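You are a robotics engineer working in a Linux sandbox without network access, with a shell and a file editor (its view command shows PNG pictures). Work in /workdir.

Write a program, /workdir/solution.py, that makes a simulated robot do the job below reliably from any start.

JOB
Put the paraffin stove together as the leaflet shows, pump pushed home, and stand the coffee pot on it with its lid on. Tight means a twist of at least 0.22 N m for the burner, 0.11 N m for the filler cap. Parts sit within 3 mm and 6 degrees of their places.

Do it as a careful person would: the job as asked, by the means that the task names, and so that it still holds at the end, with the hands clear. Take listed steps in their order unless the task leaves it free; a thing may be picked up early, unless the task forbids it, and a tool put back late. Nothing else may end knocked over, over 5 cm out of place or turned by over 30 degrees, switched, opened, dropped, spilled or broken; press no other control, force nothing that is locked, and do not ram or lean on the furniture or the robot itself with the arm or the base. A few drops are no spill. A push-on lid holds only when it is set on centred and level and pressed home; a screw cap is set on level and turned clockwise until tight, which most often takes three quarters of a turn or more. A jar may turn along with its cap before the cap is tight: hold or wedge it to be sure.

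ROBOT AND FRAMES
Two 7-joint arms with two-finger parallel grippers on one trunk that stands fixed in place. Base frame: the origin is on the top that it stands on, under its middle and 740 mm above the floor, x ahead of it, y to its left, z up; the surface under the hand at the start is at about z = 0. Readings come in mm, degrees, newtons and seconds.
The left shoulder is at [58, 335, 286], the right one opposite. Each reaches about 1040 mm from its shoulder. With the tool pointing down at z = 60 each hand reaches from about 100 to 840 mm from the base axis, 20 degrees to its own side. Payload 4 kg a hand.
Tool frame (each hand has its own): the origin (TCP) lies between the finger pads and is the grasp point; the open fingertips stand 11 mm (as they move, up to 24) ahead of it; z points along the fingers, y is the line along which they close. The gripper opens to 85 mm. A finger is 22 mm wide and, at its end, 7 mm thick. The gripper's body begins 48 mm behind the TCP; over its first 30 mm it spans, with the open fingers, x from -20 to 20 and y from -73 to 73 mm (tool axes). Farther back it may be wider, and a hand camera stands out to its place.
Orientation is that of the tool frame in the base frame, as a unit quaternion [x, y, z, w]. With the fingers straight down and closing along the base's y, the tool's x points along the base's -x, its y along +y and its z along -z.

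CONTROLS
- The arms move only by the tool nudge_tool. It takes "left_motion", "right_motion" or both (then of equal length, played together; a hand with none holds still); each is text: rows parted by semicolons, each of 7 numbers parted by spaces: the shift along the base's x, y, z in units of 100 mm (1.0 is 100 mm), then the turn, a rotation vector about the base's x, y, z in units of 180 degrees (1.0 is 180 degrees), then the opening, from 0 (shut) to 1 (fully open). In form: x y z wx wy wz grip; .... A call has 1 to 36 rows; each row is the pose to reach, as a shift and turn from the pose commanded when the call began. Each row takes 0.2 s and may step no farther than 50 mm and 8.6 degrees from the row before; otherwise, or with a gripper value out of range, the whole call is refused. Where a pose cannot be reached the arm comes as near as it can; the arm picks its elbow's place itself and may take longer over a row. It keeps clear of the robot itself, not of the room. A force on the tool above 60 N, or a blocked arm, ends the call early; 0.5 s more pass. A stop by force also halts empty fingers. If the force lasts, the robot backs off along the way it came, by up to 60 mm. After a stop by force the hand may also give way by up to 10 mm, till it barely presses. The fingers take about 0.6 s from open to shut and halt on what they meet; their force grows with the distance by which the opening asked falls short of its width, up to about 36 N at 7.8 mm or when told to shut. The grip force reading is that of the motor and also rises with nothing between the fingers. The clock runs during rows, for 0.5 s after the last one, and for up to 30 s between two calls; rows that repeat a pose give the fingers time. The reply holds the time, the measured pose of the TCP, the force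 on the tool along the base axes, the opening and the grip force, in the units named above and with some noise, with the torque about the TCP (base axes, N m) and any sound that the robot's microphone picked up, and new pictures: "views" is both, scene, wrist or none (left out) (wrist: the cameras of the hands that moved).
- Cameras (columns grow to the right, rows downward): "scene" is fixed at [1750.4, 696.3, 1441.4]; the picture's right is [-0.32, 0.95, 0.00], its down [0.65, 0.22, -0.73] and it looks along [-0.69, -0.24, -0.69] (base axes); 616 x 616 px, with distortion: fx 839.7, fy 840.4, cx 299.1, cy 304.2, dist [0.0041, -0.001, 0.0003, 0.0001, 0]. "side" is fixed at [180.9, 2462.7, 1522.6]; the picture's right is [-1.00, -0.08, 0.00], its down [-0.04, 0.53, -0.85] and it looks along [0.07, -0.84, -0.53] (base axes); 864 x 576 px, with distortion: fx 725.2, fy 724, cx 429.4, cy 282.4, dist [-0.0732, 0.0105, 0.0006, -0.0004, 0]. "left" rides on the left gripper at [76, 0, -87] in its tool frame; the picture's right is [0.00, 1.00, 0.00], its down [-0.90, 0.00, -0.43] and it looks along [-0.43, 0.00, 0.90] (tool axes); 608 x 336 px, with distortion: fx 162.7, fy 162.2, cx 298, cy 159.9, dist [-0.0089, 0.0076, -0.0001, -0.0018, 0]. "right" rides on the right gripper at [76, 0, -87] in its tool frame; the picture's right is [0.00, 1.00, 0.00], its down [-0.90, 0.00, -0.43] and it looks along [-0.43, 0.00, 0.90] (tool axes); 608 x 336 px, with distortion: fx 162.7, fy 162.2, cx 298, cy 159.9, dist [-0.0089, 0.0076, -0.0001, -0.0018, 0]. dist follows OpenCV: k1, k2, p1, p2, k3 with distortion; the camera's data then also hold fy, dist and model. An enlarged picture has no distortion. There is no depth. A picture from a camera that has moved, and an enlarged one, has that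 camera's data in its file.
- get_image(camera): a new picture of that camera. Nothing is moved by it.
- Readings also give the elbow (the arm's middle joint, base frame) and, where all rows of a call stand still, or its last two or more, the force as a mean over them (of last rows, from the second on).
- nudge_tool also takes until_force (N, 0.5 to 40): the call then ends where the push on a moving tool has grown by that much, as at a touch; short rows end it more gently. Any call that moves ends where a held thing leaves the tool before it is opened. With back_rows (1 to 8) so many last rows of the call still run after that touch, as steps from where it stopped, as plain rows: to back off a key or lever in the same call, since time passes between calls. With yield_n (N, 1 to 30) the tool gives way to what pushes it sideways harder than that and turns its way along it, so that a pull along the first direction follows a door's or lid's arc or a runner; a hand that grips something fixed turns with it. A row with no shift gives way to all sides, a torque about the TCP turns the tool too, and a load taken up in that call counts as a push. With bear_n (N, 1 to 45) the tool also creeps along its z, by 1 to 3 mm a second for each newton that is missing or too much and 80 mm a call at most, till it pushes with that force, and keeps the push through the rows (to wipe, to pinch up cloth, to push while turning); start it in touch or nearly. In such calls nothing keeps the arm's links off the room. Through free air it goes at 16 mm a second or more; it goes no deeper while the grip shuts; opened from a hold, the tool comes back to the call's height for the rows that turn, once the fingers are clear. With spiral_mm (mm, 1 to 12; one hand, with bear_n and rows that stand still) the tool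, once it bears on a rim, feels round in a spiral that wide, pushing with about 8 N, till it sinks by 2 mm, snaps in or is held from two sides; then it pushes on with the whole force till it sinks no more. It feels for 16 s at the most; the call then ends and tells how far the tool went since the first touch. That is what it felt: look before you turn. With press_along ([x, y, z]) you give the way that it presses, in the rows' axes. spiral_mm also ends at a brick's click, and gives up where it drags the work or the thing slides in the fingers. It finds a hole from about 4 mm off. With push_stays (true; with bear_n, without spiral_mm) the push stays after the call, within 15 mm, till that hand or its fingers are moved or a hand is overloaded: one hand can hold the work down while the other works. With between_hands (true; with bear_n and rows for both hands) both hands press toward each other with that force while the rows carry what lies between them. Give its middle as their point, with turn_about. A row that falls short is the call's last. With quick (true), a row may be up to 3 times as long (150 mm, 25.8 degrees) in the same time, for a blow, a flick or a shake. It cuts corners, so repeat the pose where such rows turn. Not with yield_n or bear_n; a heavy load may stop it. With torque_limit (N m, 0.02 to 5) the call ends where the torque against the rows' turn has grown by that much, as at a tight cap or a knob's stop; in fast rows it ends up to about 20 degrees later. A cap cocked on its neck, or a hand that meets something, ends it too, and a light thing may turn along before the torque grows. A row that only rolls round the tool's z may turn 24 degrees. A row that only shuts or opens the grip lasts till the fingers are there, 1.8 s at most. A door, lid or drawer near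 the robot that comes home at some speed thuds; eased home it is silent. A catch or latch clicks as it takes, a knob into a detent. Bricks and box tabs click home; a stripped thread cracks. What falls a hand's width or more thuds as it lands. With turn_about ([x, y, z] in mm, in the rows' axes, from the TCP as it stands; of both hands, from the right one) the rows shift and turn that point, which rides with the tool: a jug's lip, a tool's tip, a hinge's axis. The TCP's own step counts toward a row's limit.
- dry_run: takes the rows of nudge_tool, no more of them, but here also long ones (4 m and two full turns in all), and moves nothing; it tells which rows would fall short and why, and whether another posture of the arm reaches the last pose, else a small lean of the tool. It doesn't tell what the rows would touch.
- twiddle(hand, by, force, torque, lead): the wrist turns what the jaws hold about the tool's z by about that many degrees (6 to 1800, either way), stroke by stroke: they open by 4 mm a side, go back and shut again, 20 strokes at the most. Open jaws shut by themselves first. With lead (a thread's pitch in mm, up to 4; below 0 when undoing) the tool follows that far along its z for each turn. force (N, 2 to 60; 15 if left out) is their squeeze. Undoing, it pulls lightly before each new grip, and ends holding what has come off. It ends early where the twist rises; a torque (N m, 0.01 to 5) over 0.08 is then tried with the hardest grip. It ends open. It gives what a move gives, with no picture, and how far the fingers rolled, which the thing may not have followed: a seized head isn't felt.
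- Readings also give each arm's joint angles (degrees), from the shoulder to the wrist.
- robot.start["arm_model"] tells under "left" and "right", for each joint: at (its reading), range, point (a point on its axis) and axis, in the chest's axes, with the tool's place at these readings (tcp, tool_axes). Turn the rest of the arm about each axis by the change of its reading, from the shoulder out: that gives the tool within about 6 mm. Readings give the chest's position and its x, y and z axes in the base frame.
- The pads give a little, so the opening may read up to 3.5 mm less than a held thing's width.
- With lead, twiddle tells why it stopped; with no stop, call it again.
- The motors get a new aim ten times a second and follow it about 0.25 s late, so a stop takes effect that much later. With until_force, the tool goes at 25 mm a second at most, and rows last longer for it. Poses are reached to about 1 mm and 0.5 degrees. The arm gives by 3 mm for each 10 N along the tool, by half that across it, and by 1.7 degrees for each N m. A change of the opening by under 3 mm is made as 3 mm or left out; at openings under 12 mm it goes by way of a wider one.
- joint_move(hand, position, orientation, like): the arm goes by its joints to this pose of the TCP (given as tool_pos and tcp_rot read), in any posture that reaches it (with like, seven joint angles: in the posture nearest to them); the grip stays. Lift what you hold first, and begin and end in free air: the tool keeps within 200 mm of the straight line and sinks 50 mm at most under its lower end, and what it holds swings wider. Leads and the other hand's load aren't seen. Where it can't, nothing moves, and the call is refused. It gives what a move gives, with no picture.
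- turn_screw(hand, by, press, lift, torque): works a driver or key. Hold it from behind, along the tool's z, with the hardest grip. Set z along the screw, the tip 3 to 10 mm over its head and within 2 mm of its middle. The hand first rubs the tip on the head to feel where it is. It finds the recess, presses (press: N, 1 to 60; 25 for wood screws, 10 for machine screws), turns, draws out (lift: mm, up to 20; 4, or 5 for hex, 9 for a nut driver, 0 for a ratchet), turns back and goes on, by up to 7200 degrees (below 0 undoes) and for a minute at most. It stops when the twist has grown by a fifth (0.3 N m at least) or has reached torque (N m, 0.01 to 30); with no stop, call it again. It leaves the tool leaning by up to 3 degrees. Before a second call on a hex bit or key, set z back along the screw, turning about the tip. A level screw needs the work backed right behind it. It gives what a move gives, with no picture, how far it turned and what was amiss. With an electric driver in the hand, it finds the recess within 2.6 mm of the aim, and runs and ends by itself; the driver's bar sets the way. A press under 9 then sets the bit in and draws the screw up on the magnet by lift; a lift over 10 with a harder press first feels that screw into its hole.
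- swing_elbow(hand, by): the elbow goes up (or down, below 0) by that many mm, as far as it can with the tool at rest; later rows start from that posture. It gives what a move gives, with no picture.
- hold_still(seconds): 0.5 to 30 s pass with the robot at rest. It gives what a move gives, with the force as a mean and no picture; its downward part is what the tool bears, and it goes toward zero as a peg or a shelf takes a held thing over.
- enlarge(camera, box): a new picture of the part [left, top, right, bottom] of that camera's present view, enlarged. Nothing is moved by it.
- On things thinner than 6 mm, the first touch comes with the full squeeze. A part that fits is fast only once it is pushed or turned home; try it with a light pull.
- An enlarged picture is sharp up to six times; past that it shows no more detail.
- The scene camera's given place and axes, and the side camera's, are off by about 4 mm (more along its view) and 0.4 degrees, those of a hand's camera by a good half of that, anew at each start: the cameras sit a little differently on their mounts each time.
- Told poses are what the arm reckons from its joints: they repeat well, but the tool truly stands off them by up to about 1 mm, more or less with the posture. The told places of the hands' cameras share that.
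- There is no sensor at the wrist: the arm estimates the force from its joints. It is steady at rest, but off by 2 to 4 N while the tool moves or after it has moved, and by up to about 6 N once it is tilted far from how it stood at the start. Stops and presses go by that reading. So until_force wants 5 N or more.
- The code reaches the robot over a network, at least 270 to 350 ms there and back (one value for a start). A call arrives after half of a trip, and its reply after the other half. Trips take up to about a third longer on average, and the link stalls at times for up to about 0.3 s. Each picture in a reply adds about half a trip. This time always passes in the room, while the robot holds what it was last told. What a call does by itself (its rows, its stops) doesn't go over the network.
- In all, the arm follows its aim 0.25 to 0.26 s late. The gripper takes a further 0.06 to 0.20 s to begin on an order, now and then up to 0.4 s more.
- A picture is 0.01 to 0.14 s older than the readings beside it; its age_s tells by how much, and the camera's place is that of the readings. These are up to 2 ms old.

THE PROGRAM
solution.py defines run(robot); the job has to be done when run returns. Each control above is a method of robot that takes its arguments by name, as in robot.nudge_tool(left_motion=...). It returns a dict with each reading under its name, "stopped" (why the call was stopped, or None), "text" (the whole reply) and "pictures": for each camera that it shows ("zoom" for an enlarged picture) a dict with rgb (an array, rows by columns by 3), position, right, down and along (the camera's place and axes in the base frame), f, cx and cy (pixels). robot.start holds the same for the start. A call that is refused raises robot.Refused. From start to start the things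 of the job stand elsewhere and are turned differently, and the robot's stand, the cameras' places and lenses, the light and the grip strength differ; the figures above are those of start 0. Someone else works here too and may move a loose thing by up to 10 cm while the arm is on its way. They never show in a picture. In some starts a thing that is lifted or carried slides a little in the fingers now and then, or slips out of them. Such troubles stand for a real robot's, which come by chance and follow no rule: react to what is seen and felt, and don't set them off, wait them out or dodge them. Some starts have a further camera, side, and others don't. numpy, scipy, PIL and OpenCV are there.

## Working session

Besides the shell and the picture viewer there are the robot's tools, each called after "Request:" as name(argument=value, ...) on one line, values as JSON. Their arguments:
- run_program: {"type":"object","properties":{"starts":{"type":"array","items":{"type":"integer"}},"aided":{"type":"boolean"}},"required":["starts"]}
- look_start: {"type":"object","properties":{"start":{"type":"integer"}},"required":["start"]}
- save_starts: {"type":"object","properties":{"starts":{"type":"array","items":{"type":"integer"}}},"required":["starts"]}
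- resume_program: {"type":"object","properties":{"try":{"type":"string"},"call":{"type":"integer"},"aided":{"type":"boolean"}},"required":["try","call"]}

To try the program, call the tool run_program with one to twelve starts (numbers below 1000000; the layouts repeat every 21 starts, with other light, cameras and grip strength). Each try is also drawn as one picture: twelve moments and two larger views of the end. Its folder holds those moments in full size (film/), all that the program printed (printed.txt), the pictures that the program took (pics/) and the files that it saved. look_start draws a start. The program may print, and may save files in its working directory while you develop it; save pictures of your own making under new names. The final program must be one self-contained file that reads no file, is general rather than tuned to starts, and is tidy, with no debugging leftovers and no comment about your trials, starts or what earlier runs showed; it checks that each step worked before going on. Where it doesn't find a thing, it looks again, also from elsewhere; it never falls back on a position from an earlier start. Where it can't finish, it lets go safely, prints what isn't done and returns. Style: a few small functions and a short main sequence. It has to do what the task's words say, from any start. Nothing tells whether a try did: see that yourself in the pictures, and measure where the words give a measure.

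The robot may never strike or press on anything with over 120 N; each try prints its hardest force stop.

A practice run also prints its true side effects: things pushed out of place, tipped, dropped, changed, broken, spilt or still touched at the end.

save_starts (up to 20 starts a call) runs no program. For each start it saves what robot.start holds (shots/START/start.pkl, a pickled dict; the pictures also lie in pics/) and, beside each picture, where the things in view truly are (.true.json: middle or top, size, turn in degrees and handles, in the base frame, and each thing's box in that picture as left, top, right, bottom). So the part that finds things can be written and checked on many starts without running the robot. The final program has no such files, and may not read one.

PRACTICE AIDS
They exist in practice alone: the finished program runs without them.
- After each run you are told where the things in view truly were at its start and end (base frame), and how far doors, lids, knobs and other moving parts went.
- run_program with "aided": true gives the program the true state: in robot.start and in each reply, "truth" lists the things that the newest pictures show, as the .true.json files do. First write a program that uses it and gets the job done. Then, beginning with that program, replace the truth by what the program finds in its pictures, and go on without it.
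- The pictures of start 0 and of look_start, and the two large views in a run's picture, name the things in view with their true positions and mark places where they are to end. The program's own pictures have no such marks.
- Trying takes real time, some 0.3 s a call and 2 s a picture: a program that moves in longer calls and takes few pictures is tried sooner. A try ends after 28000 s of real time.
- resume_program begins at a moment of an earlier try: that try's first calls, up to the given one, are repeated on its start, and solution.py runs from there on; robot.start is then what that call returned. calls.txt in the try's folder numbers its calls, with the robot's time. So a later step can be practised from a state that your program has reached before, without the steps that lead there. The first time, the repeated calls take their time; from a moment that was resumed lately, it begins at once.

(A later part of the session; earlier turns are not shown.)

```bash
cd /workdir; cat dev/look.py dev/find.py
```

```text
# ---------------------------------------------------------------- keeping track of things

SEEN, FOUND, SURE = 0.28, 0.34, 0.45
STANDING, LYING, FREE = (3, 3, 0.5, 0, 0, 3), (2, 2, 1, 2, 2, 3), (3, 3, 3, 4, 4, 4)
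HELD, HELD_FLAT = (4, 1, 3, 1, 5, 1), (4, 0, 3, 0, 5, 0)


def among_things(cell, thing, views):
    """The views, with the other things as what may hide this one."""
    views = [copy(view) for view in views]
    for view in views:
        others = [t for t in cell.things if t is not thing and not t.lost and view.within(view.project(t.corners), -30).any()]
        view.blockers = view.blockers + [(t.shape, t.pose) for t in others]
    return views


def locate(cell, thing, views, guess, moves, spread, about):
    """Fits the thing to the views, from the guess and from the best of its moves, which lie about 2 mm apart.
    The moves and the spread are in the axes of the pose "about". Gives its score, or 0 if it isn't seen."""
    views = among_things(cell, thing, views)
    starts = [guess] + search(thing.shape, about @ moves @ inv(about) @ guess, views, 2, 3)
    fits = [refine(thing.shape, pose, views, spread, 3, about) for pose in starts]
    pose, score = max(fits, key=lambda fit: fit[1] + 0.02 * (fit is fits[0]))
    if thing.dropped and thing.kind in (*CAPS, "ring") and all(hand.held is not thing for hand in cell.hands):
        flipped = refine(thing.shape, pose @ thing.shape.flip, views, spread, 3, about)
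        log("   evidence", pose[2, 2].round(1), round(evidence(thing.shape, pose, views)), round(evidence(thing.shape, flipped[0], views)))  # dev
        pose, score = max((pose, score), flipped, key=lambda fit: evidence(thing.shape, fit[0], views))
    log(f"   located {thing.kind} {score:.2f} {show(pose)} moved {show(inv(thing.pose) @ pose)}", np.round([f[1] for f in fits], 2))  # dev
    keep(thing.kind, views, [(thing.shape, pose)])  # dev
    if score < SEEN:
        return 0
    thing.pose = pose
    return score


def recheck(cell, thing, views):
    """Finds a thing close to where it stood. Gives whether it is there."""
    upright = tilt(thing.pose) < 1
    turnable = not (upright and thing.shape.symmetric)
    spread = np.multiply(STANDING if upright else LYING, [1, 1, 1, 1, 1, turnable])
    guess = shift(z=thing.level - thing.pose[2, 3]) @ thing.pose
    score = locate(cell, thing, views, guess, product(grid(14, 14), turns(Z, 12 * turnable, 2)), spread, frame(thing.middle))
    thing.pose = thing.shape.grounded(thing.pose)
    return score > 0


def look_in_hand(hand, views):
    """Finds how the held thing has slid and turned between the pads; the first view is the hand's own. Gives whether it is seen."""
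    thing, tool, before = hand.held, views[0].pose @ inv(hand.camera @ hand.mount), hand.held.pose
    guess, spread = (tool @ hand.as_taken, HELD_FLAT) if thing.kind == "leg" and hand.width < 6 else (before, HELD)
    moves = product(grid(x=14, z=14), turns(Y, 24, 1.5 if thing.kind in IN_HOLDERS else 4))
    score = locate(hand.cell, thing, views, guess, moves, spread, tool)
    if score < FOUND:
        moves = product(grid(18, 4, 30), product(turns(X, 12, 4), turns(Y, 32, 4)))
        score = locate(hand.cell, thing, views, thing.pose, moves, FREE, tool)
    hand.in_hand = inv(hand.pose) @ thing.pose
    if max(apart(inv(hand.pose) @ before @ inv(hand.in_hand), np.eye(4))) > 10:
        raise Failed(f"the {thing.kind} has slid in the fingers")
    return score > 0


def calibrate(hand, lookouts):
    """Finds how the camera truly sits on the hand, from views of the tank from near and far."""
    cell, tank, views = hand.cell, hand.cell.the("tank"), []
    hand.other.park()
    for slant in (35, 35, 35, 10):
        if hand.go_see(tank.middle, 290, slant, views, [tank]):
            views.append(hand.zoom(tank.corners))
    far = [view for some in lookouts for view in some if view.mount is hand.mount and view.clear(tank.corners).any()]
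    both, fits = among_things(cell, tank, views + far), []
    for hand.mount[:] in grid(4, 4, step=4):
        pose, = search(tank.shape, tank.pose @ product(grid(14, 14), turns(Z, 3, 1.5)), views or far, 8, 1)
        for reach in (8, 4, 2):
            pose, score = refine(tank.shape, pose, both, (3, 3, 0, 0, 0, 2), reach, mount=hand.mount, play=3)
        fits.append((score, pose, hand.mount.copy()))
    score, tank.pose, hand.mount[:] = max(fits, key=lambda fit: fit[0])
    log("   fits", np.round([f[0] for f in fits], 2))  # dev
    log("   mount", show(hand.mount), "tank", show(tank.pose), round(score, 2), len(both))  # dev
    keep("cal", views[:4], [(tank.shape, tank.pose)])  # dev


def watch(hand, thing, base, point, busy=None):
    """Views of the thing from this hand and, from the side, from the other. With both, the base is found anew and
    each camera's view is brought into line with it."""
    cell, other, points = hand.cell, hand.other, np.vstack([thing.corners, point])
    if other.duty != "watching" and not other.go_see(point, 260, 55, (), [thing, base], unit(np.cross(Z, hand.pose[:3, 1])), busy):
        return [hand.zoom(points)]
    other.duty = "watching"
    pairs = [[h.zoom(points), h.zoom(base.corners)] for h in (hand, other)]
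    if not recheck(cell, base, sum(pairs, [])):
        raise base.missed()
    for pair in pairs:
        pair[0].mount = pair[1].mount = pair[0].mount.copy()
        refine(base.shape, base.pose, among_things(cell, base, pair), np.zeros(6), mount=pair[0].mount, play=0.7)
    return [pair[0] for pair in pairs]
# ---------------------------------------------------------------- finding things

Fit = namedtuple("Fit", "score pose marks lookout")
LOOKOUTS = [(-40, 0, 0, 75, 0, 105, 0), (-15, 15, 0, 45, 0, 100, 0), (5, -5, 0, 60, 0, 105, 0)]
SWINGS = (0, 35, -20, 60, 18)


class Hopeless(Exception):
    """The job can't be finished."""


def look_round(cell, swing):
    """Views of the table from high up: for each lookout the whole picture, then enlarged parts of it."""
    lookouts, ground = [], (shift(500) @ grid(580, 860, step=20))[:, :3, 3]
    for hand in cell.hands:
        hand.take_posture(hand.raised(hand.posture, 500))
        hand.set_grip(0 if hand.held else FULL)
    for hand in cell.hands:
        hand.other.park()
        for bearing, *joints in LOOKOUTS:
            posture = np.array([hand.outward * (bearing + swing), *joints])
            room = hand.clearance(posture[None], cell.obstacles(extra=hand.other.body_points()), load=True)
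            if room > 20 and hand.take_posture(posture):
                eye = (hand.pose @ hand.camera)[:3, 3]
                lookouts.append([hand.picture()] + hand.mosaic(ground[norm((ground - eye)[:, :2], axis=1) < 0.9 * eye[2]]))
    return lookouts


def likeliest(shape, rest, places, views, slack):
    """The three poses that suit the views best, with the shape at rest near one of the places and turned any way."""
    step = 360 if shape.symmetric and tilt(rest) < 5 else 90 * slack / shape.radius
    rest = frame(apply(rest, shape.middle) * [-1, -1, 0]) @ rest
    rough = search(shape, product(np.float32(places), np.float32(turns(Z, 180, step) @ rest)), views, slack, 40)
    finer = product(grid(slack, slack, step=0.33 * slack), turns(Z, step % 360, 0.33 * step))
    return search(shape, product(np.array(rough) @ inv(rest), finer @ rest), views, slack / 2.5, 3)


def ranked(fits, tolerance):
    """The poses of unlike fits, in the order of the votes that they get from the lookouts."""
    fits, tally = sorted(fits, key=lambda fit: fit.score), []
    while fits:
        alike = [norm(fit.marks - fits[-1].marks, axis=1).max() < tolerance for fit in fits]
        votes = {fit.lookout: max(0, fit.score - 0.25) for fit in compress(fits, alike)}
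        tally.append((sum(votes.values()), fits[-1].pose))
        fits = list(compress(fits, np.logical_not(alike)))
    log("   votes", np.sort([v for v, _ in tally])[::-1][:4].round(2))  # dev
    return [pose for votes, pose in sorted(tally, key=lambda entry: -entry[0]) if votes > 0.05]


def detect(cell, shape, rests, lookouts, near=0 * X, within=np.inf):
    """The poses in which the shape seems to lie on the table within that distance of a point, the likeliest first."""
    slack, fits = 0.8 * shape.radius ** 0.5, []
    places = cell.table @ grid(700, 440, step=slack) if cell.table is not None else shift(300) @ grid(600, 600, step=slack)
    places = places[norm(places[:, :2, 3] - near[:2], axis=1) < within]
    known = [apply(t.pose, piece) for t in cell.things if not t.lost and t.kind not in ("ring", "pump rest") for piece in t.shape.pieces]
    if cell.table is not None and shape.radius < 200:
        rim = apply(cell.table, oblong(-700, 700, -440, 440, 0))
        known += [piece for a, b in zip(rim, np.roll(rim, 1, 0)) for piece in np.linspace([a, (29 * a + b) / 30], [(a + 29 * b) / 30, b], 30)]
    for number, views in enumerate(lookouts):
        views = among_things(cell, None, views)
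        for view in views:
            view.overlooked = view.overlooked + known
        for rest in rests:
            in_sight = np.any([view.clear(places[:, :3, 3] + apply(rest, shape.middle)[2] * Z) for view in views], 0)
            spread = (slack, slack, 0, 0, 0, 8) if tilt(rest) < 5 else (slack, slack, 3, 8, 8, 8)
            for pose in likeliest(shape, rest, places[in_sight], views, slack) if in_sight.any() else ():
                pose, score = refine(shape, exact(pose), views, spread, 0.6 * slack, frame(apply(pose, shape.middle)))
                fits.append(Fit(score, pose, apply(pose, shape.marks), number))
    DBG[:] = fits  # dev
    return ranked(fits, 12 + slack)


def by_handiness(cell, thing):
    """The hands in the order in which they are fit to look at the thing."""
    return sorted(cell.hands, key=lambda hand: (bool(hand.held), abs(norm((hand.shoulder - thing.middle)[:2]) - 450)))


def close_views(cell, thing):
    """Two views of the place where the thing is thought to be; three of a dropped thing."""
    views = []
    for hand in by_handiness(cell, thing):
        for slant in (15, 40, 40)[len(views):2 + thing.dropped]:
            hand.other.park()
            if hand.go_see(thing.middle, 190 + thing.shape.radius, slant, views, [thing]):
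                views.append(hand.zoom(thing.corners, 40 if thing.dropped else 20))
    return views


def plausible(cell, thing, pose):
    """Whether the thing can be in that pose: where it last was, or else resting on the table or on something,
    mostly in the open, and with edges of its own rather than those of other things."""
    if norm(apply(pose, thing.shape.marks) - apply(thing.rest, thing.shape.marks), axis=1).max() < 15:
        return True
    points, others = apply(pose, thing.shape.skin), [t for t in cell.things if not t.lost and t is not thing]
    eye = points.mean(0) + 1000 * Z
    hidden = np.any([t.shape.hides(apply(inv(t.pose), eye), apply(inv(t.pose), points)) for t in others], 0)
    borrowed = cKDTree(np.vstack([apply(t.pose, t.shape.points) for t in others])).query(apply(pose, thing.shape.points))[0] < 4
    resting = min(points[:, 2].min(), cell.obstacles(thing).query(points)[0].min()) < 8
    return resting and points[:, 2].min() > -5 and hidden.mean() < 0.5 and borrowed.mean() < 0.45


def sharpen(cell, thing, guess, views):
    """The score and the pose of the thing's best fit near the guess; a leg's straight post suits many edges, and counts for less."""
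    thing.pose = guess
    about = frame(thing.middle) @ turn(Z, np.degrees(np.arctan2(guess[1, 2], guess[0, 2])))
    if tilt(guess) < 1:
        moves, spread = product(grid(12, 12), turns(Z, 0 if thing.shape.symmetric else 180, 2.5)), (3, 3, 0, 0, 0, 3)
    else:
        moves, spread = product(grid(12, 12, 12), product(turns(Z, 15, 5), turns(Y, 20, 5))), FREE
    score = locate(cell, thing, views, guess, moves, spread, about) * (0.85 if thing.kind == "leg" else 1)
    return score * plausible(cell, thing, thing.pose), thing.shape.grounded(thing.pose)


def look_closely(cell, thing, guess):
    """Checks and sharpens a guess. A fallen thing may lean on others in any way, the burner may have its nut on
    either side of its head, and a leg's post its arm at either end and to any side. Gives the score and the pose."""
    thing.pose, shape = guess, thing.shape
    if not (views := close_views(cell, thing)):
        return 0, guess
    fit, shown = sharpen(cell, thing, guess, views), among_things(cell, thing, views)

    def fitted(pose):
        return refine(shape, pose, shown, FREE, 3, frame(apply(pose, shape.middle)))[0]

    def bettered(poses):
        poses = sorted((pose for pose in poses if plausible(cell, thing, pose)), key=lambda pose: -evidence(shape, pose, shown))
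        fits = [fit] + [sharpen(cell, thing, shape.grounded(pose), views) for pose in poses[:1]]
        return max(fits, key=lambda fit: evidence(shape, fit[1], shown) if fit[0] else -np.inf)

    if (thing.dropped or tilt(guess) > 5) and fit[0] < SURE:
        fit = bettered(home_in(shape, pose @ spin, shown) for pose in (guess, guess @ shape.flip) for spin in SPINS[::24 if shape.symmetric else 6])
    if thing.kind == "burner":
        fit = bettered([fitted(fit[1] @ shape.flip)])
    if thing.dropped and thing.kind == "leg":
        rolls = product(turns(Z, 180, 3), grid(z=40))
        fit = bettered(fitted(twin) for pose in (fit[1], fit[1] @ shape.flip) for twin in search(shape, pose @ rolls, shown, 3, 3))
    return fit


def confirm(cell, thing, guesses, enough=FOUND):
    """Settles on the best of the guesses for a thing, by close looks; without any good one it stays lost."""
    best, thing.lost = (0, thing.pose), True
    for guess in guesses:
        if best[0] < SURE:
            best = max(best, look_closely(cell, thing, guess), key=lambda option: option[0])
    thing.pose, thing.lost = thing.rest, best[0] < enough
    if not thing.lost:
        thing.rest_at(best[1])


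def find_room(cell, pictures):
    """Finds the table and the leaflet, which faces the robot; the wall stands behind the table's edge on the leaflet's side."""
    for cell.table in detect(cell, SHAPES["table"], [np.eye(4)], [pictures])[:1]:
        for pose in detect(cell, SHAPES["leaflet"], [np.eye(4)], [pictures]):
            if inv(pose)[1, 3] < 0:
                cell.things.insert(0, Thing("leaflet's room", pose))
                back = cell.table[:3, 1] * np.sign((inv(cell.table) @ pose)[1, 3])
                cell.wall = np.r_[back[:2], back @ cell.table[:3, 3] + 450]
                log("table", show(cell.table), "leaflet", show(pose), "wall", cell.wall)  # dev
                return True
    cell.table = None
    return False


def find_things(cell, things, lookouts, anyhow, within):
    """Looks for the things within that distance of where they last were: as they were set down and, if dropped or
    with anyhow, as they may have tumbled. The big ones are placed roughly before a hand goes near."""
    def guesses(thing):
        log("detect", thing.kind)  # dev
        rests = ([] if thing.dropped else [thing.rest]) + (thing.tumbles if thing.dropped or anyhow else [])
        return detect(cell, thing.shape, rests, lookouts, thing.middle, within)[:3]

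    rough = {}
    for thing in things:
        if thing.shape.radius > 100 and (poses := guesses(thing)):
            rough[thing], thing.pose, thing.lost = poses, poses[0], False
    for hand in cell.hands if cell.the("tank") in rough else ():
        calibrate(hand, lookouts)
    for thing in things:
        confirm(cell, thing, rough.get(thing) or guesses(thing))


def find_lost(cell, within=280):
    """Looks where a thing last was, then nearby, then all over the table from other lookouts each time, until nothing is lost."""
    for thing in cell.things:
        if thing.lost and cell.table is not None:
            confirm(cell, thing, [thing.pose], FOUND if thing.kind in WEIGHTS else SURE)
    for swing in SWINGS:
        if lost := [thing for thing in cell.things if thing.lost]:
            lookouts = look_round(cell, swing if cell.wall is not None else -abs(swing) / 3)
            if cell.table is not None or find_room(cell, [views[0] for views in lookouts]):
                find_things(cell, lost, [views[1:] for views in lookouts], swing != 0, np.inf if swing else within)
    if lost := [thing.kind for thing in cell.things if thing.lost]:
        raise Hopeless(f"not found: {', '.join(lost)}")


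def survey(cell):
    """Finds everything on the table, the big things first."""
    cell.things = [Thing(kind) for kind in ON_THE_TABLE]
    for holder, (kind, places) in HOLDERS.items():
        cell.the(holder).shape = SHAPES[holder].joined(SHAPES[kind], *places)
    find_lost(cell, np.inf)
    for holder, (kind, places) in HOLDERS.items():
        cell.the(holder).shape = SHAPES[holder]
        cell.things += [Thing(kind, cell.the(holder).pose @ place) for place in places]
DBG = []  # dev
```

```bash
cd /workdir; cat dev/plan.py
```

```text
# ---------------------------------------------------------------- choosing grasps

Grasp = namedtuple("Grasp", "pose width gape cost")
# What a hand does with a part, and how bad that is for each grasp: it fits it, sets it on a spot, or hands it over to another plan.
Plan = namedtuple("Plan", "cost hand spot after", defaults=(None, None))
LEANS = (0, -12, 12, -24, 24, -36, 36, -48, 48)
HOVER, NEAR, PUSH_GAP = 70, 42, 7
MEETINGS = product(shift(420, 0, 330) @ grid(y=80, step=80), product(product(SPINS, turns(Y, 75, 15)), SPINS @ turn(Y, 90)))


def pinches(width, places, leans=LEANS, depth=9, floor=-np.inf, play=14):
    """Grasps from above each place and closing along its y, leaned about that line. The fingers come with that much
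    play and reach depth past the place, less where they would come below the floor."""
    grasps = []
    for place in places:
        for lean in leans:
            c, s = np.cos(np.radians(lean)), abs(np.sin(np.radians(lean)))
            rise = max(0, floor - (place[2, 3] - depth * c - 11 * s))
            pose = shift(z=rise) @ place @ turn(Y, lean) @ DOWN @ shift(z=depth - fingertip(width))
            grasps.append(Grasp(pose, width, min(FULL, width + play), (lean / 25) ** 2))
    return grasps


def both_ways(*places):
    return [place @ turn(Z, angle) for place in places for angle in (0, 180)]


def socket_holds(*sockets):
    """Grasps that hold the tank by a leg's socket, leaned away from it."""
    places = [socket @ shift(6, 0, 48) for socket in sockets]
    return [g._replace(pose=g.pose @ turn(Z, angle), cost=g.cost / 4) for g in pinches(10.6, places, range(0, 61, 12)) for angle in (0, 180)]


def pot_grasps():
    """By the rim, whose curve is the thicker to the fingers the more they lean; from the side by the handle, at worst by the spout."""
    rim = [turn(Z, angle) @ shift(43, 0, 82) @ turn(Y, -20) @ turn(Z, 90) for angle in (60, 90, 120, 150, 210, 240, 270, 300)]
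    handle = shift(90.3, 0, 57) @ turn(Y, -14.4) @ turns(Z, 90, 15)
    spout = turn(Z, 180) @ shift(80.2, 0, 61) @ turn(Y, 13.3) @ turns(Z, 60, 30)
    grasps = [g._replace(cost=4 * g.cost) for lean in LEANS for g in pinches(4 + abs(lean) / 9, both_ways(*rim), [lean], 25, play=26)]
    sideways = [g._replace(cost=8) for g in pinches(11, handle, (66, 78), play=20) + pinches(11, handle[::2], (95, 115), play=20)]
    sideways += [g._replace(cost=30) for g in pinches(13, spout, (70, 95))]
    return grasps + [g._replace(pose=g.pose @ turn(Z, angle)) for g in sideways for angle in (0, 180)]


def dearer(grasps, extra, pose=np.eye(4)):
    """The grasps as a second choice, moved by that pose."""
    return [g._replace(pose=pose @ g.pose, cost=g.cost + extra) for g in grasps]


def leg_grasps():
    """By the knee, best with the camera on the outside, where it sees the foot; a fallen one by its arm or its post."""
    knee, post = shift(-3, 0, 150), [shift(z=z) for z in (35, 75, 115)]
    across = dearer(pinches(9.6, both_ways(turn(Z, 90)), range(-36, 37, 18), floor=-1), 3)
    across += pinches(9.6, both_ways(turn(Z, 90)), range(-36, 37, 18), floor=-7)
    grasps = dearer(pinches(4, [knee]), 3) + pinches(4, [knee @ turn(Z, 180)])
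    grasps += dearer(pinches(4, both_ways(shift(-17, 0, 151)), (-60, -48, 48, 60)), 8)
    for place in post:
        grasps += dearer(across, 12, place @ turn(X, 90)) + dearer(across, 12, place @ turn(X, -90))
        grasps += dearer(pinches(4, both_ways(np.eye(4)), range(-36, 37, 18), 5, -3.5), 12, place @ turn(Y, 90))
        grasps += dearer(pinches(4, both_ways(np.eye(4)), range(-36, 37, 18), 5, -3.5), 12, place @ turn(Y, -90))
    return grasps


def burner_grasps():
    """By the head, else by the nut."""
    nut = pinches(20.6, [shift(z=4)], (-110, -90, -70, 70, 90, 110), 6) + pinches(20.6, [shift(z=4)], (-150, 150, 180), 8)
    return pinches(47, [shift(z=43)], LEANS + (-60, 60, -72, 72)) + [g._replace(cost=min(g.cost, 15)) for g in nut]


def either_end(kind, grasps):
    """The grasps, and the like of them for the thing upside down."""
    return grasps + dearer(grasps, 3, SHAPES[kind].flip)


def cap_grasps(kind, height, floor):
    """From above or below; one that lies on its side is taken by its lower half, or at a slant that also suits it upright."""
    shape, width = SHAPES[kind], CAPS[kind]
    slanting = pinches(width, [frame(shape.middle)], (-60, -48, -36, 36, 48, 60), min(9, 0.6 * width - 11), 1.5)
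    sideways = pinches(width, [shift(z=-1)], (-90, 90), 6) + pinches(width, [shift(z=1)], (-110, 110), 6)
    return either_end(kind, pinches(width, [shift(z=height)], floor=floor)) + dearer(slanting, 3) + [g._replace(cost=6) for g in sideways]


GRASPS = {
    "tank": pinches(17.8, shift(z=88) @ SPINS, LEANS[:5], floor=79),
    "pump": pinches(19.6, both_ways(shift(z=87) @ turn(Y, -90)), depth=7) + dearer(pinches(13.8, both_ways(shift(z=59) @ turn(Y, -90)), depth=5), 9),
    "filler cap": cap_grasps("filler cap", 12, 3),
    "spirit cup": cap_grasps("spirit cup", 10, 2),
    "burner": burner_grasps(),
    "small cap": cap_grasps("small cap", 20, 9),
    "large cap": cap_grasps("large cap", 21, 10),
    "leg": leg_grasps(),
    "ring": either_end("ring", pinches(46, both_ways(shift(57) @ turn(Z, 90) @ shift(z=10)), floor=1.5)),
    "pot": pot_grasps(),
    "lid": pinches(22, [shift(z=35)], floor=25) + dearer(pinches(76, [np.eye(4)], floor=-8), 3, turn(X, 180)),
}


def reaching(tools):
    """The poses that a hand passes as it comes to a grasp along its fingers."""
    return [tools @ shift(z=-back) for back in (HOVER, NEAR, 20, 8, 0)]


def lifting(tools):
    return reaching(tools) + [shift(z=25) @ tools, shift(z=60) @ tools]


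def sliding(move, tools):
    return reaching(tools) + [frame(part * move) @ tools for part in (0.25, 0.5, 0.75)] + reaching(frame(move) @ tools)[::2]


def way_costs(hand, way, obstacles, opening, weight):
    """How bad each of several ways is; way[k][i] is the k-th pose of the i-th of them."""
    stages = np.array([hand.inverse(poses) for poses in way])
    cost = np.max([hand.strain(postures, weight) for postures in stages], 0) + (tilt(way[0]) / 45) ** 2
    cost[(np.ptp(stages, axis=0) > [50, 50, 50, 50, 50, 50, 150]).any(1) | (way[0][:, 2, 2] > -0.15)] = np.inf
    gap = np.where(np.isfinite(cost), 40.0, 0)
    for postures in stages[::-1]:
        if (ok := gap > 0.5).any():
            gap[ok] = np.minimum(gap[ok], hand.clearance(postures[ok], obstacles, opening))
    return np.where(gap > 0.5, cost + 6 / (1 + np.abs(gap)), np.inf)


def grasp_costs(hand, thing, pose, grasps, way, obstacles, borne=True):
    """For each grasp on the thing in that pose: how bad it is along the way, and the best pose for the tool."""
    tools = product(thing.variants(pose), np.array([grasp.pose for grasp in grasps]))
    cost, gapes = np.zeros(len(tools)), np.resize([grasp.gape for grasp in grasps], len(tools))
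    for gape in set(gapes):
        cost[gapes == gape] = way_costs(hand, way(tools[gapes == gape]), obstacles, gape, borne * thing.weight)
    cost = cost.reshape(-1, len(grasps)) + [grasp.cost for grasp in grasps]
    return cost.min(0), tools[cost.argmin(0) * len(grasps) + np.arange(len(grasps))]


def seat_costs(hand, thing, step, grasps):
    """For each grasp: how bad it is for the step, the tool's pose at the seat, and the other hand's grasp on the tank."""
    cell, base = hand.cell, hand.cell.the(step.base)
    goal, holds = base.pose @ step.seat, [(0, None)]

    def way(tools):
        poses = reaching(tools) + [frame(step.entry * part * goal[:3, 2]) @ tools for part in (0.5, 1)] + [hover(step, goal) @ tools]
        return poses + [tools @ turn(Z, angle) for angle in (40, 80, 120) if step.torque]

    if step.holds:
        cost, tools = grasp_costs(hand.other, base, base.pose, step.holds, reaching, cell.obstacles(thing), False)
        if step.torque:
            above = cKDTree(ball_points(chain(apply(goal, 150 * Z), apply(goal, 400 * Z), 75, 6)))
            cost += (40 - hand.other.clearance(hand.other.inverse(tools), above, step.holds[0].gape)) / 10
        holds = [(cost[i], step.holds[i]) for i in np.argsort(cost)[:6] if np.isfinite(cost[i])]
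    best = [(np.inf, None, None)] * len(grasps)
    for hold_cost, hold in holds:
        holder = hold and hand.other.body_points(base.pose @ hold.pose, base.pose @ hold.pose @ shift(z=-HOVER))
        cost, tools = grasp_costs(hand, thing, goal, grasps, way, cell.obstacles(thing, extra=holder))
        if step.torque:
            cost[tilt(tools) > 5 + 30 * (hand.held is thing)] = np.inf
        best = [min(old, (c + hold_cost, tool, hold), key=lambda option: option[0]) for old, c, tool in zip(best, cost, tools)]
    return best


def hover(step, goal, height=32):
    """The shift from a seat to where the part waits before it."""
    return frame((step.entry + 7) * goal[:3, 2] + height * Z)


def free_spots(cell, thing, rest, number):
    """Poses in which the thing could be put on the table in that resting pose, clear of the others and among them."""
    hull = ConvexHull([t.middle[:2] for t in cell.things] + [hand.shoulder[:2] for hand in cell.hands])
    places = shift(380) @ grid(260, 420, step=20)
    places = places[(places[:, :2, 3] @ hull.equations[:, :2].T + hull.equations[:, 2]).max(1) < 0]
    rest = frame(apply(rest, thing.shape.middle) * [-1, -1, 0] * (tilt(rest) > 5)) @ rest
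    poses = product(places, (SPINS[:1] if thing.shape.symmetric and tilt(rest) < 5 else SPINS[::3]) @ rest)
    skin = thinned(thing.shape.skin, 15)
    room = cell.obstacles(thing).query(skin @ poses[:, :3, :3].transpose(0, 2, 1) + poses[:, None, :3, 3], distance_upper_bound=70)[0].min(1)
    order = np.argsort(norm(poses[:, :2, 3] - [380, 0], axis=1) / 12 - np.minimum(room, 60))
    poses = poses[order][room[order] > 15]
    return poses[np.sort(np.unique(np.c_[poses[:, :2, 3] // 100, poses[:, :2, 0].round(2)], axis=0, return_index=True)[1])][:number]


def grasp_now(hand):
    return [Grasp(inv(hand.in_hand), hand.width, hand.gape, 0)]


def pick_costs(cell, thing, pose):
    return {hand: grasp_costs(hand, thing, pose, GRASPS[thing.kind], lifting, cell.obstacles(thing)) for hand in cell.hands}


def fit_costs(cell, thing, step, grasps):
    return {hand: np.array([option[0] for option in seat_costs(hand, thing, step, grasps)]) for hand in cell.hands}


def all_round(thing):
    """The thing's grasps, for a round thing from four sides."""
    return [g for spin in SPINS[::6 if thing.shape.symmetric else 24] for g in dearer(GRASPS[thing.kind], 0, spin)]


def sharing_costs(held, grasps):
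    """For each of the grasps: how bad it is while the other hand holds the thing as well."""
    def room(grasp):
        stages = [(grasp.width, 0)] + [(grasp.gape, back) for back in (0, 15, 40)]
        spheres = np.vstack([hand_spheres(opening) - [0, 0, back, 0] for opening, back in stages])
        return np.c_[apply(grasp.pose, spheres[:, :3]), spheres[:, 3]]

    holder, spheres = cKDTree(ball_points(room(held))), np.array([room(grasp) for grasp in grasps])
    gap = (holder.query(spheres[..., :3], distance_upper_bound=80)[0] - spheres[..., 3] * np.where(spheres[..., 3] > 15, 1.3, 1)).min(1)
    return np.where(gap > 0.5, 25 + 10 / (1 + np.abs(gap)), np.inf)


def meeting(taker, costs):
    """How this hand best takes the thing from the other, given what each grasp costs later on, and where in the air."""
    giver, thing, options = taker.other, taker.other.held, []
    grasps, obstacles = all_round(thing), taker.cell.obstacles()
    costs = sharing_costs(*grasp_now(giver), grasps) + np.resize(costs, len(grasps))
    poses = MEETINGS @ frame(-thing.shape.middle)

    def offering(hand, grasp):
        far, near = (hand.inverse(tools) for tools in reaching(poses @ grasp.pose)[::4])
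        cost = hand.strain(far) + hand.strain(near) + np.abs(far - near).max(1) / 10 + beyond(hand.outward * (poses @ grasp.pose)[:, 1, 2], -0.5, 0.2)
        cost[np.isfinite(cost)] += 40 - hand.clearance(near[np.isfinite(cost)], obstacles)
        return cost

    offered = offering(giver, *grasp_now(giver))
    for i in np.argsort(costs)[:8]:
        cost = costs[i] + offered + offering(taker, grasps[i])
        options.append((cost.min(), grasps[i], poses[cost.argmin()]))
    cost, grasp, pose = min(options, key=lambda option: option[0])
    log("meeting", round(cost, 1), round(costs.min(), 1), show(pose))  # dev
    if not np.isfinite(cost):
        raise Failed(f"the {thing.kind} can't be handed over")
    return grasp, pose


def best_plan(thing, first, plans):
    """The best of the plans, with the grasp for it and the tool's pose, or None."""
    plan = min(plans, key=lambda plan: (first[plan.hand][0] + plan.cost).min())
    cost = first[plan.hand][0] + plan.cost
    log("plan", thing.kind, plan.hand.side, round(cost.min(), 1), "grasp", cost.argmin(), "first", round(first[plan.hand][0][cost.argmin()], 1), "over" if plan.after else None if plan.spot is None else show(plan.spot))  # dev
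    return (plan, GRASPS[thing.kind][cost.argmin()], first[plan.hand][1][cost.argmin()]) if np.isfinite(cost.min()) else None


def choose(cell, thing, step):
    """How to take the thing for the step: straight there if that is handy, else by way of the table or of the other hand; or None."""
    grasps = GRASPS[thing.kind]
    first, last = pick_costs(cell, thing, thing.pose), fit_costs(cell, thing, step, grasps)
    plans = [Plan(last[hand], hand) for hand in cell.hands]

    def worse_than(limit):
        return min((first[plan.hand][0] + plan.cost).min() for plan in plans) > limit

    def relays(rest):
        for spot in free_spots(cell, thing, rest, 16):
            there = pick_costs(cell, thing, spot)
            onward = min((there[hand][0] + last[hand]).min() for hand in cell.hands)
            yield from (Plan(there[hand][0] + onward + 3, hand, spot) for hand in cell.hands)

    if worse_than(40 if thing.kind in IN_HOLDERS else 8):
        plans += relays(thing.next_rest)
    if worse_than(45) and thing.kind in WEIGHTS:
        plans += relays(thing.as_it_lay)
    if worse_than(60 if thing.kind in WEIGHTS else 45):
        sharing = np.array([sharing_costs(held, all_round(thing)).reshape(-1, len(grasps)).min(0) for held in grasps])
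        for _ in range(2):
            plans += [Plan((sharing + plan.cost).min(1), plan.hand.other, after=plan) for plan in plans]
    return best_plan(thing, first, plans)


def free_slides(cell, thing, fan):
    """Shifts of the thing along the table, up to fan degrees off the way to the robot, that have nothing in their way."""
    skin, obstacles, lengths = thinned(thing.skin, 8), cell.obstacles(thing), np.arange(0, 161, 10)
    for direction in turns(Z, fan, 15)[:, :3, :3] @ unit(thing.middle * [-1, -1, 0]):
        room = obstacles.query(skin + lengths[:, None, None] * direction, distance_upper_bound=30)[0].min(1)
        free = np.minimum.accumulate(room) > min(20, room[0] - 1)
        yield from (length * direction for length in lengths[free][4::4])


def choose_slide(cell, thing):
    """How to draw a heavy thing nearer where it stands too far out to be lifted with ease: hand, grasp, tool and shift, or None."""
    def remoteness(move):
        return min(beyond(norm((thing.middle + move - hand.shoulder)[:2]), 680, 10) for hand in cell.hands)

    grasps, options = GRASPS[thing.kind], []
    if thing.kind in WEIGHTS and remoteness(0) > 3 and min(cost.min() for cost, _ in pick_costs(cell, thing, thing.pose).values()) > 1.5:
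        for move in (move for move in free_slides(cell, thing, 75) if remoteness(move) < remoteness(0) - 2):
            for hand in cell.hands:
                cost, tools = grasp_costs(hand, thing, thing.pose, grasps, partial(sliding, move), cell.obstacles(thing), False)
                options.append((cost.min() + remoteness(move), (hand, grasps[cost.argmin()], tools[cost.argmin()], move)))
    cost, slide = min(options, key=lambda option: option[0], default=(np.inf, None))
    if slide: log("slide", round(cost, 1), slide[0].side, slide[1].width, slide[3].round(), len(options))  # dev
    return slide if np.isfinite(cost) else None


def pushes(cell, thing, move):
    """For each hand: how bad it is to push the thing by that shift with shut fingers, and the tool's pose behind it."""
    way, skin = unit(move), thing.skin - thing.middle
    behind = (skin @ way)[np.abs(skin @ np.cross(Z, way)) < 12].min(initial=0) - PUSH_GAP - 7
    tools = frame(thing.middle * [1, 1, 0] + behind * way + 8 * Z) @ product(SPINS, turns(Y, 36, 12)) @ DOWN @ shift(z=-fingertip(0))
    for hand in cell.hands:
        cost = way_costs(hand, reaching(tools), cell.obstacles(), 0, 0)
        if (clear := np.isfinite(cost)).any():
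            cost[clear] += way_costs(hand, sliding(move + PUSH_GAP * way, tools[clear]), cell.obstacles(thing), 0, 0)
        yield cost.min(), hand, tools[cost.argmin()]


def choose_push(cell, thing):
    """How to make room round the thing, by pushing it or a part beside it: what to push, hand, tool and shift, or None."""
    skin, options = thinned(thing.skin, 6), []
    now = cell.obstacles(thing).query(skin)[0].clip(0, 50).mean()
    for part in cell.things:
        if part.kind in GRASPS and thing.on_table and part.on_table and cKDTree(part.skin).query(skin)[0].min() < 25:
            others = cell.obstacles(thing, part)
            for move in (move for move in free_slides(cell, part, 180) if norm(move) < 100):
                room = others.query(skin + move)[0] if part is thing else np.minimum(others.query(skin)[0], cKDTree(part.skin + move).query(skin)[0])
                if (gain := room.clip(0, 50).mean() - now) > 2:
                    options += [(cost + part.weight - gain, (part, hand, tool, move)) for cost, hand, tool in pushes(cell, part, move)]
    cost, push = min(options, key=lambda option: option[0], default=(np.inf, None))
    if push: log("push", round(cost, 1), push[0].kind, push[1].side, show(push[2]), push[3].round(), len(options))  # dev
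    return push if np.isfinite(cost) else None


def trouble(cell, steps, limit=np.inf):
    """How awkward the steps that leave little choice of grasp are with the tank where it stands, counted up to the limit."""
    total, legs = 0, (thing for thing in cell.things if thing.kind == "leg")
    for step in steps:
        if (step.holds or step.kind == "leg") and total < limit:
            thing = cell.the(step.kind) if step.holds else next(legs)
            last = fit_costs(cell, thing, step, GRASPS[step.kind][:1 if step.torque else None])
            first = None if step.torque else pick_costs(cell, thing, thing.pose)
            cost = min(100, *((last[hand] + (first[hand][0] if first else 0)).min() for hand in cell.hands))
            total += cost if step.holds else max(0, cost - 8)
    return total


def choose_stand(cell, steps):
    """How to take the tank to a spot that is much handier for the steps, or None."""
    tank, plans, limit = cell.the("tank"), [], trouble(cell, steps) - 4
    log("trouble", round(limit + 4, 1))  # dev
    if limit < 8:
        return None
    here, first = tank.pose, pick_costs(cell, tank, tank.pose)
    for spot in free_spots(cell, tank, tank.next_rest, 48):
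        tank.pose = spot
        onward, there = trouble(cell, steps, limit), pick_costs(cell, tank, spot)
        for hand in cell.hands:
            if (cost := (first[hand][0] + there[hand][0]).min() + onward) < limit:
                plans, limit = [Plan(there[hand][0], hand, spot)], cost
    tank.pose = here
    return best_plan(tank, first, plans) if plans else None
```

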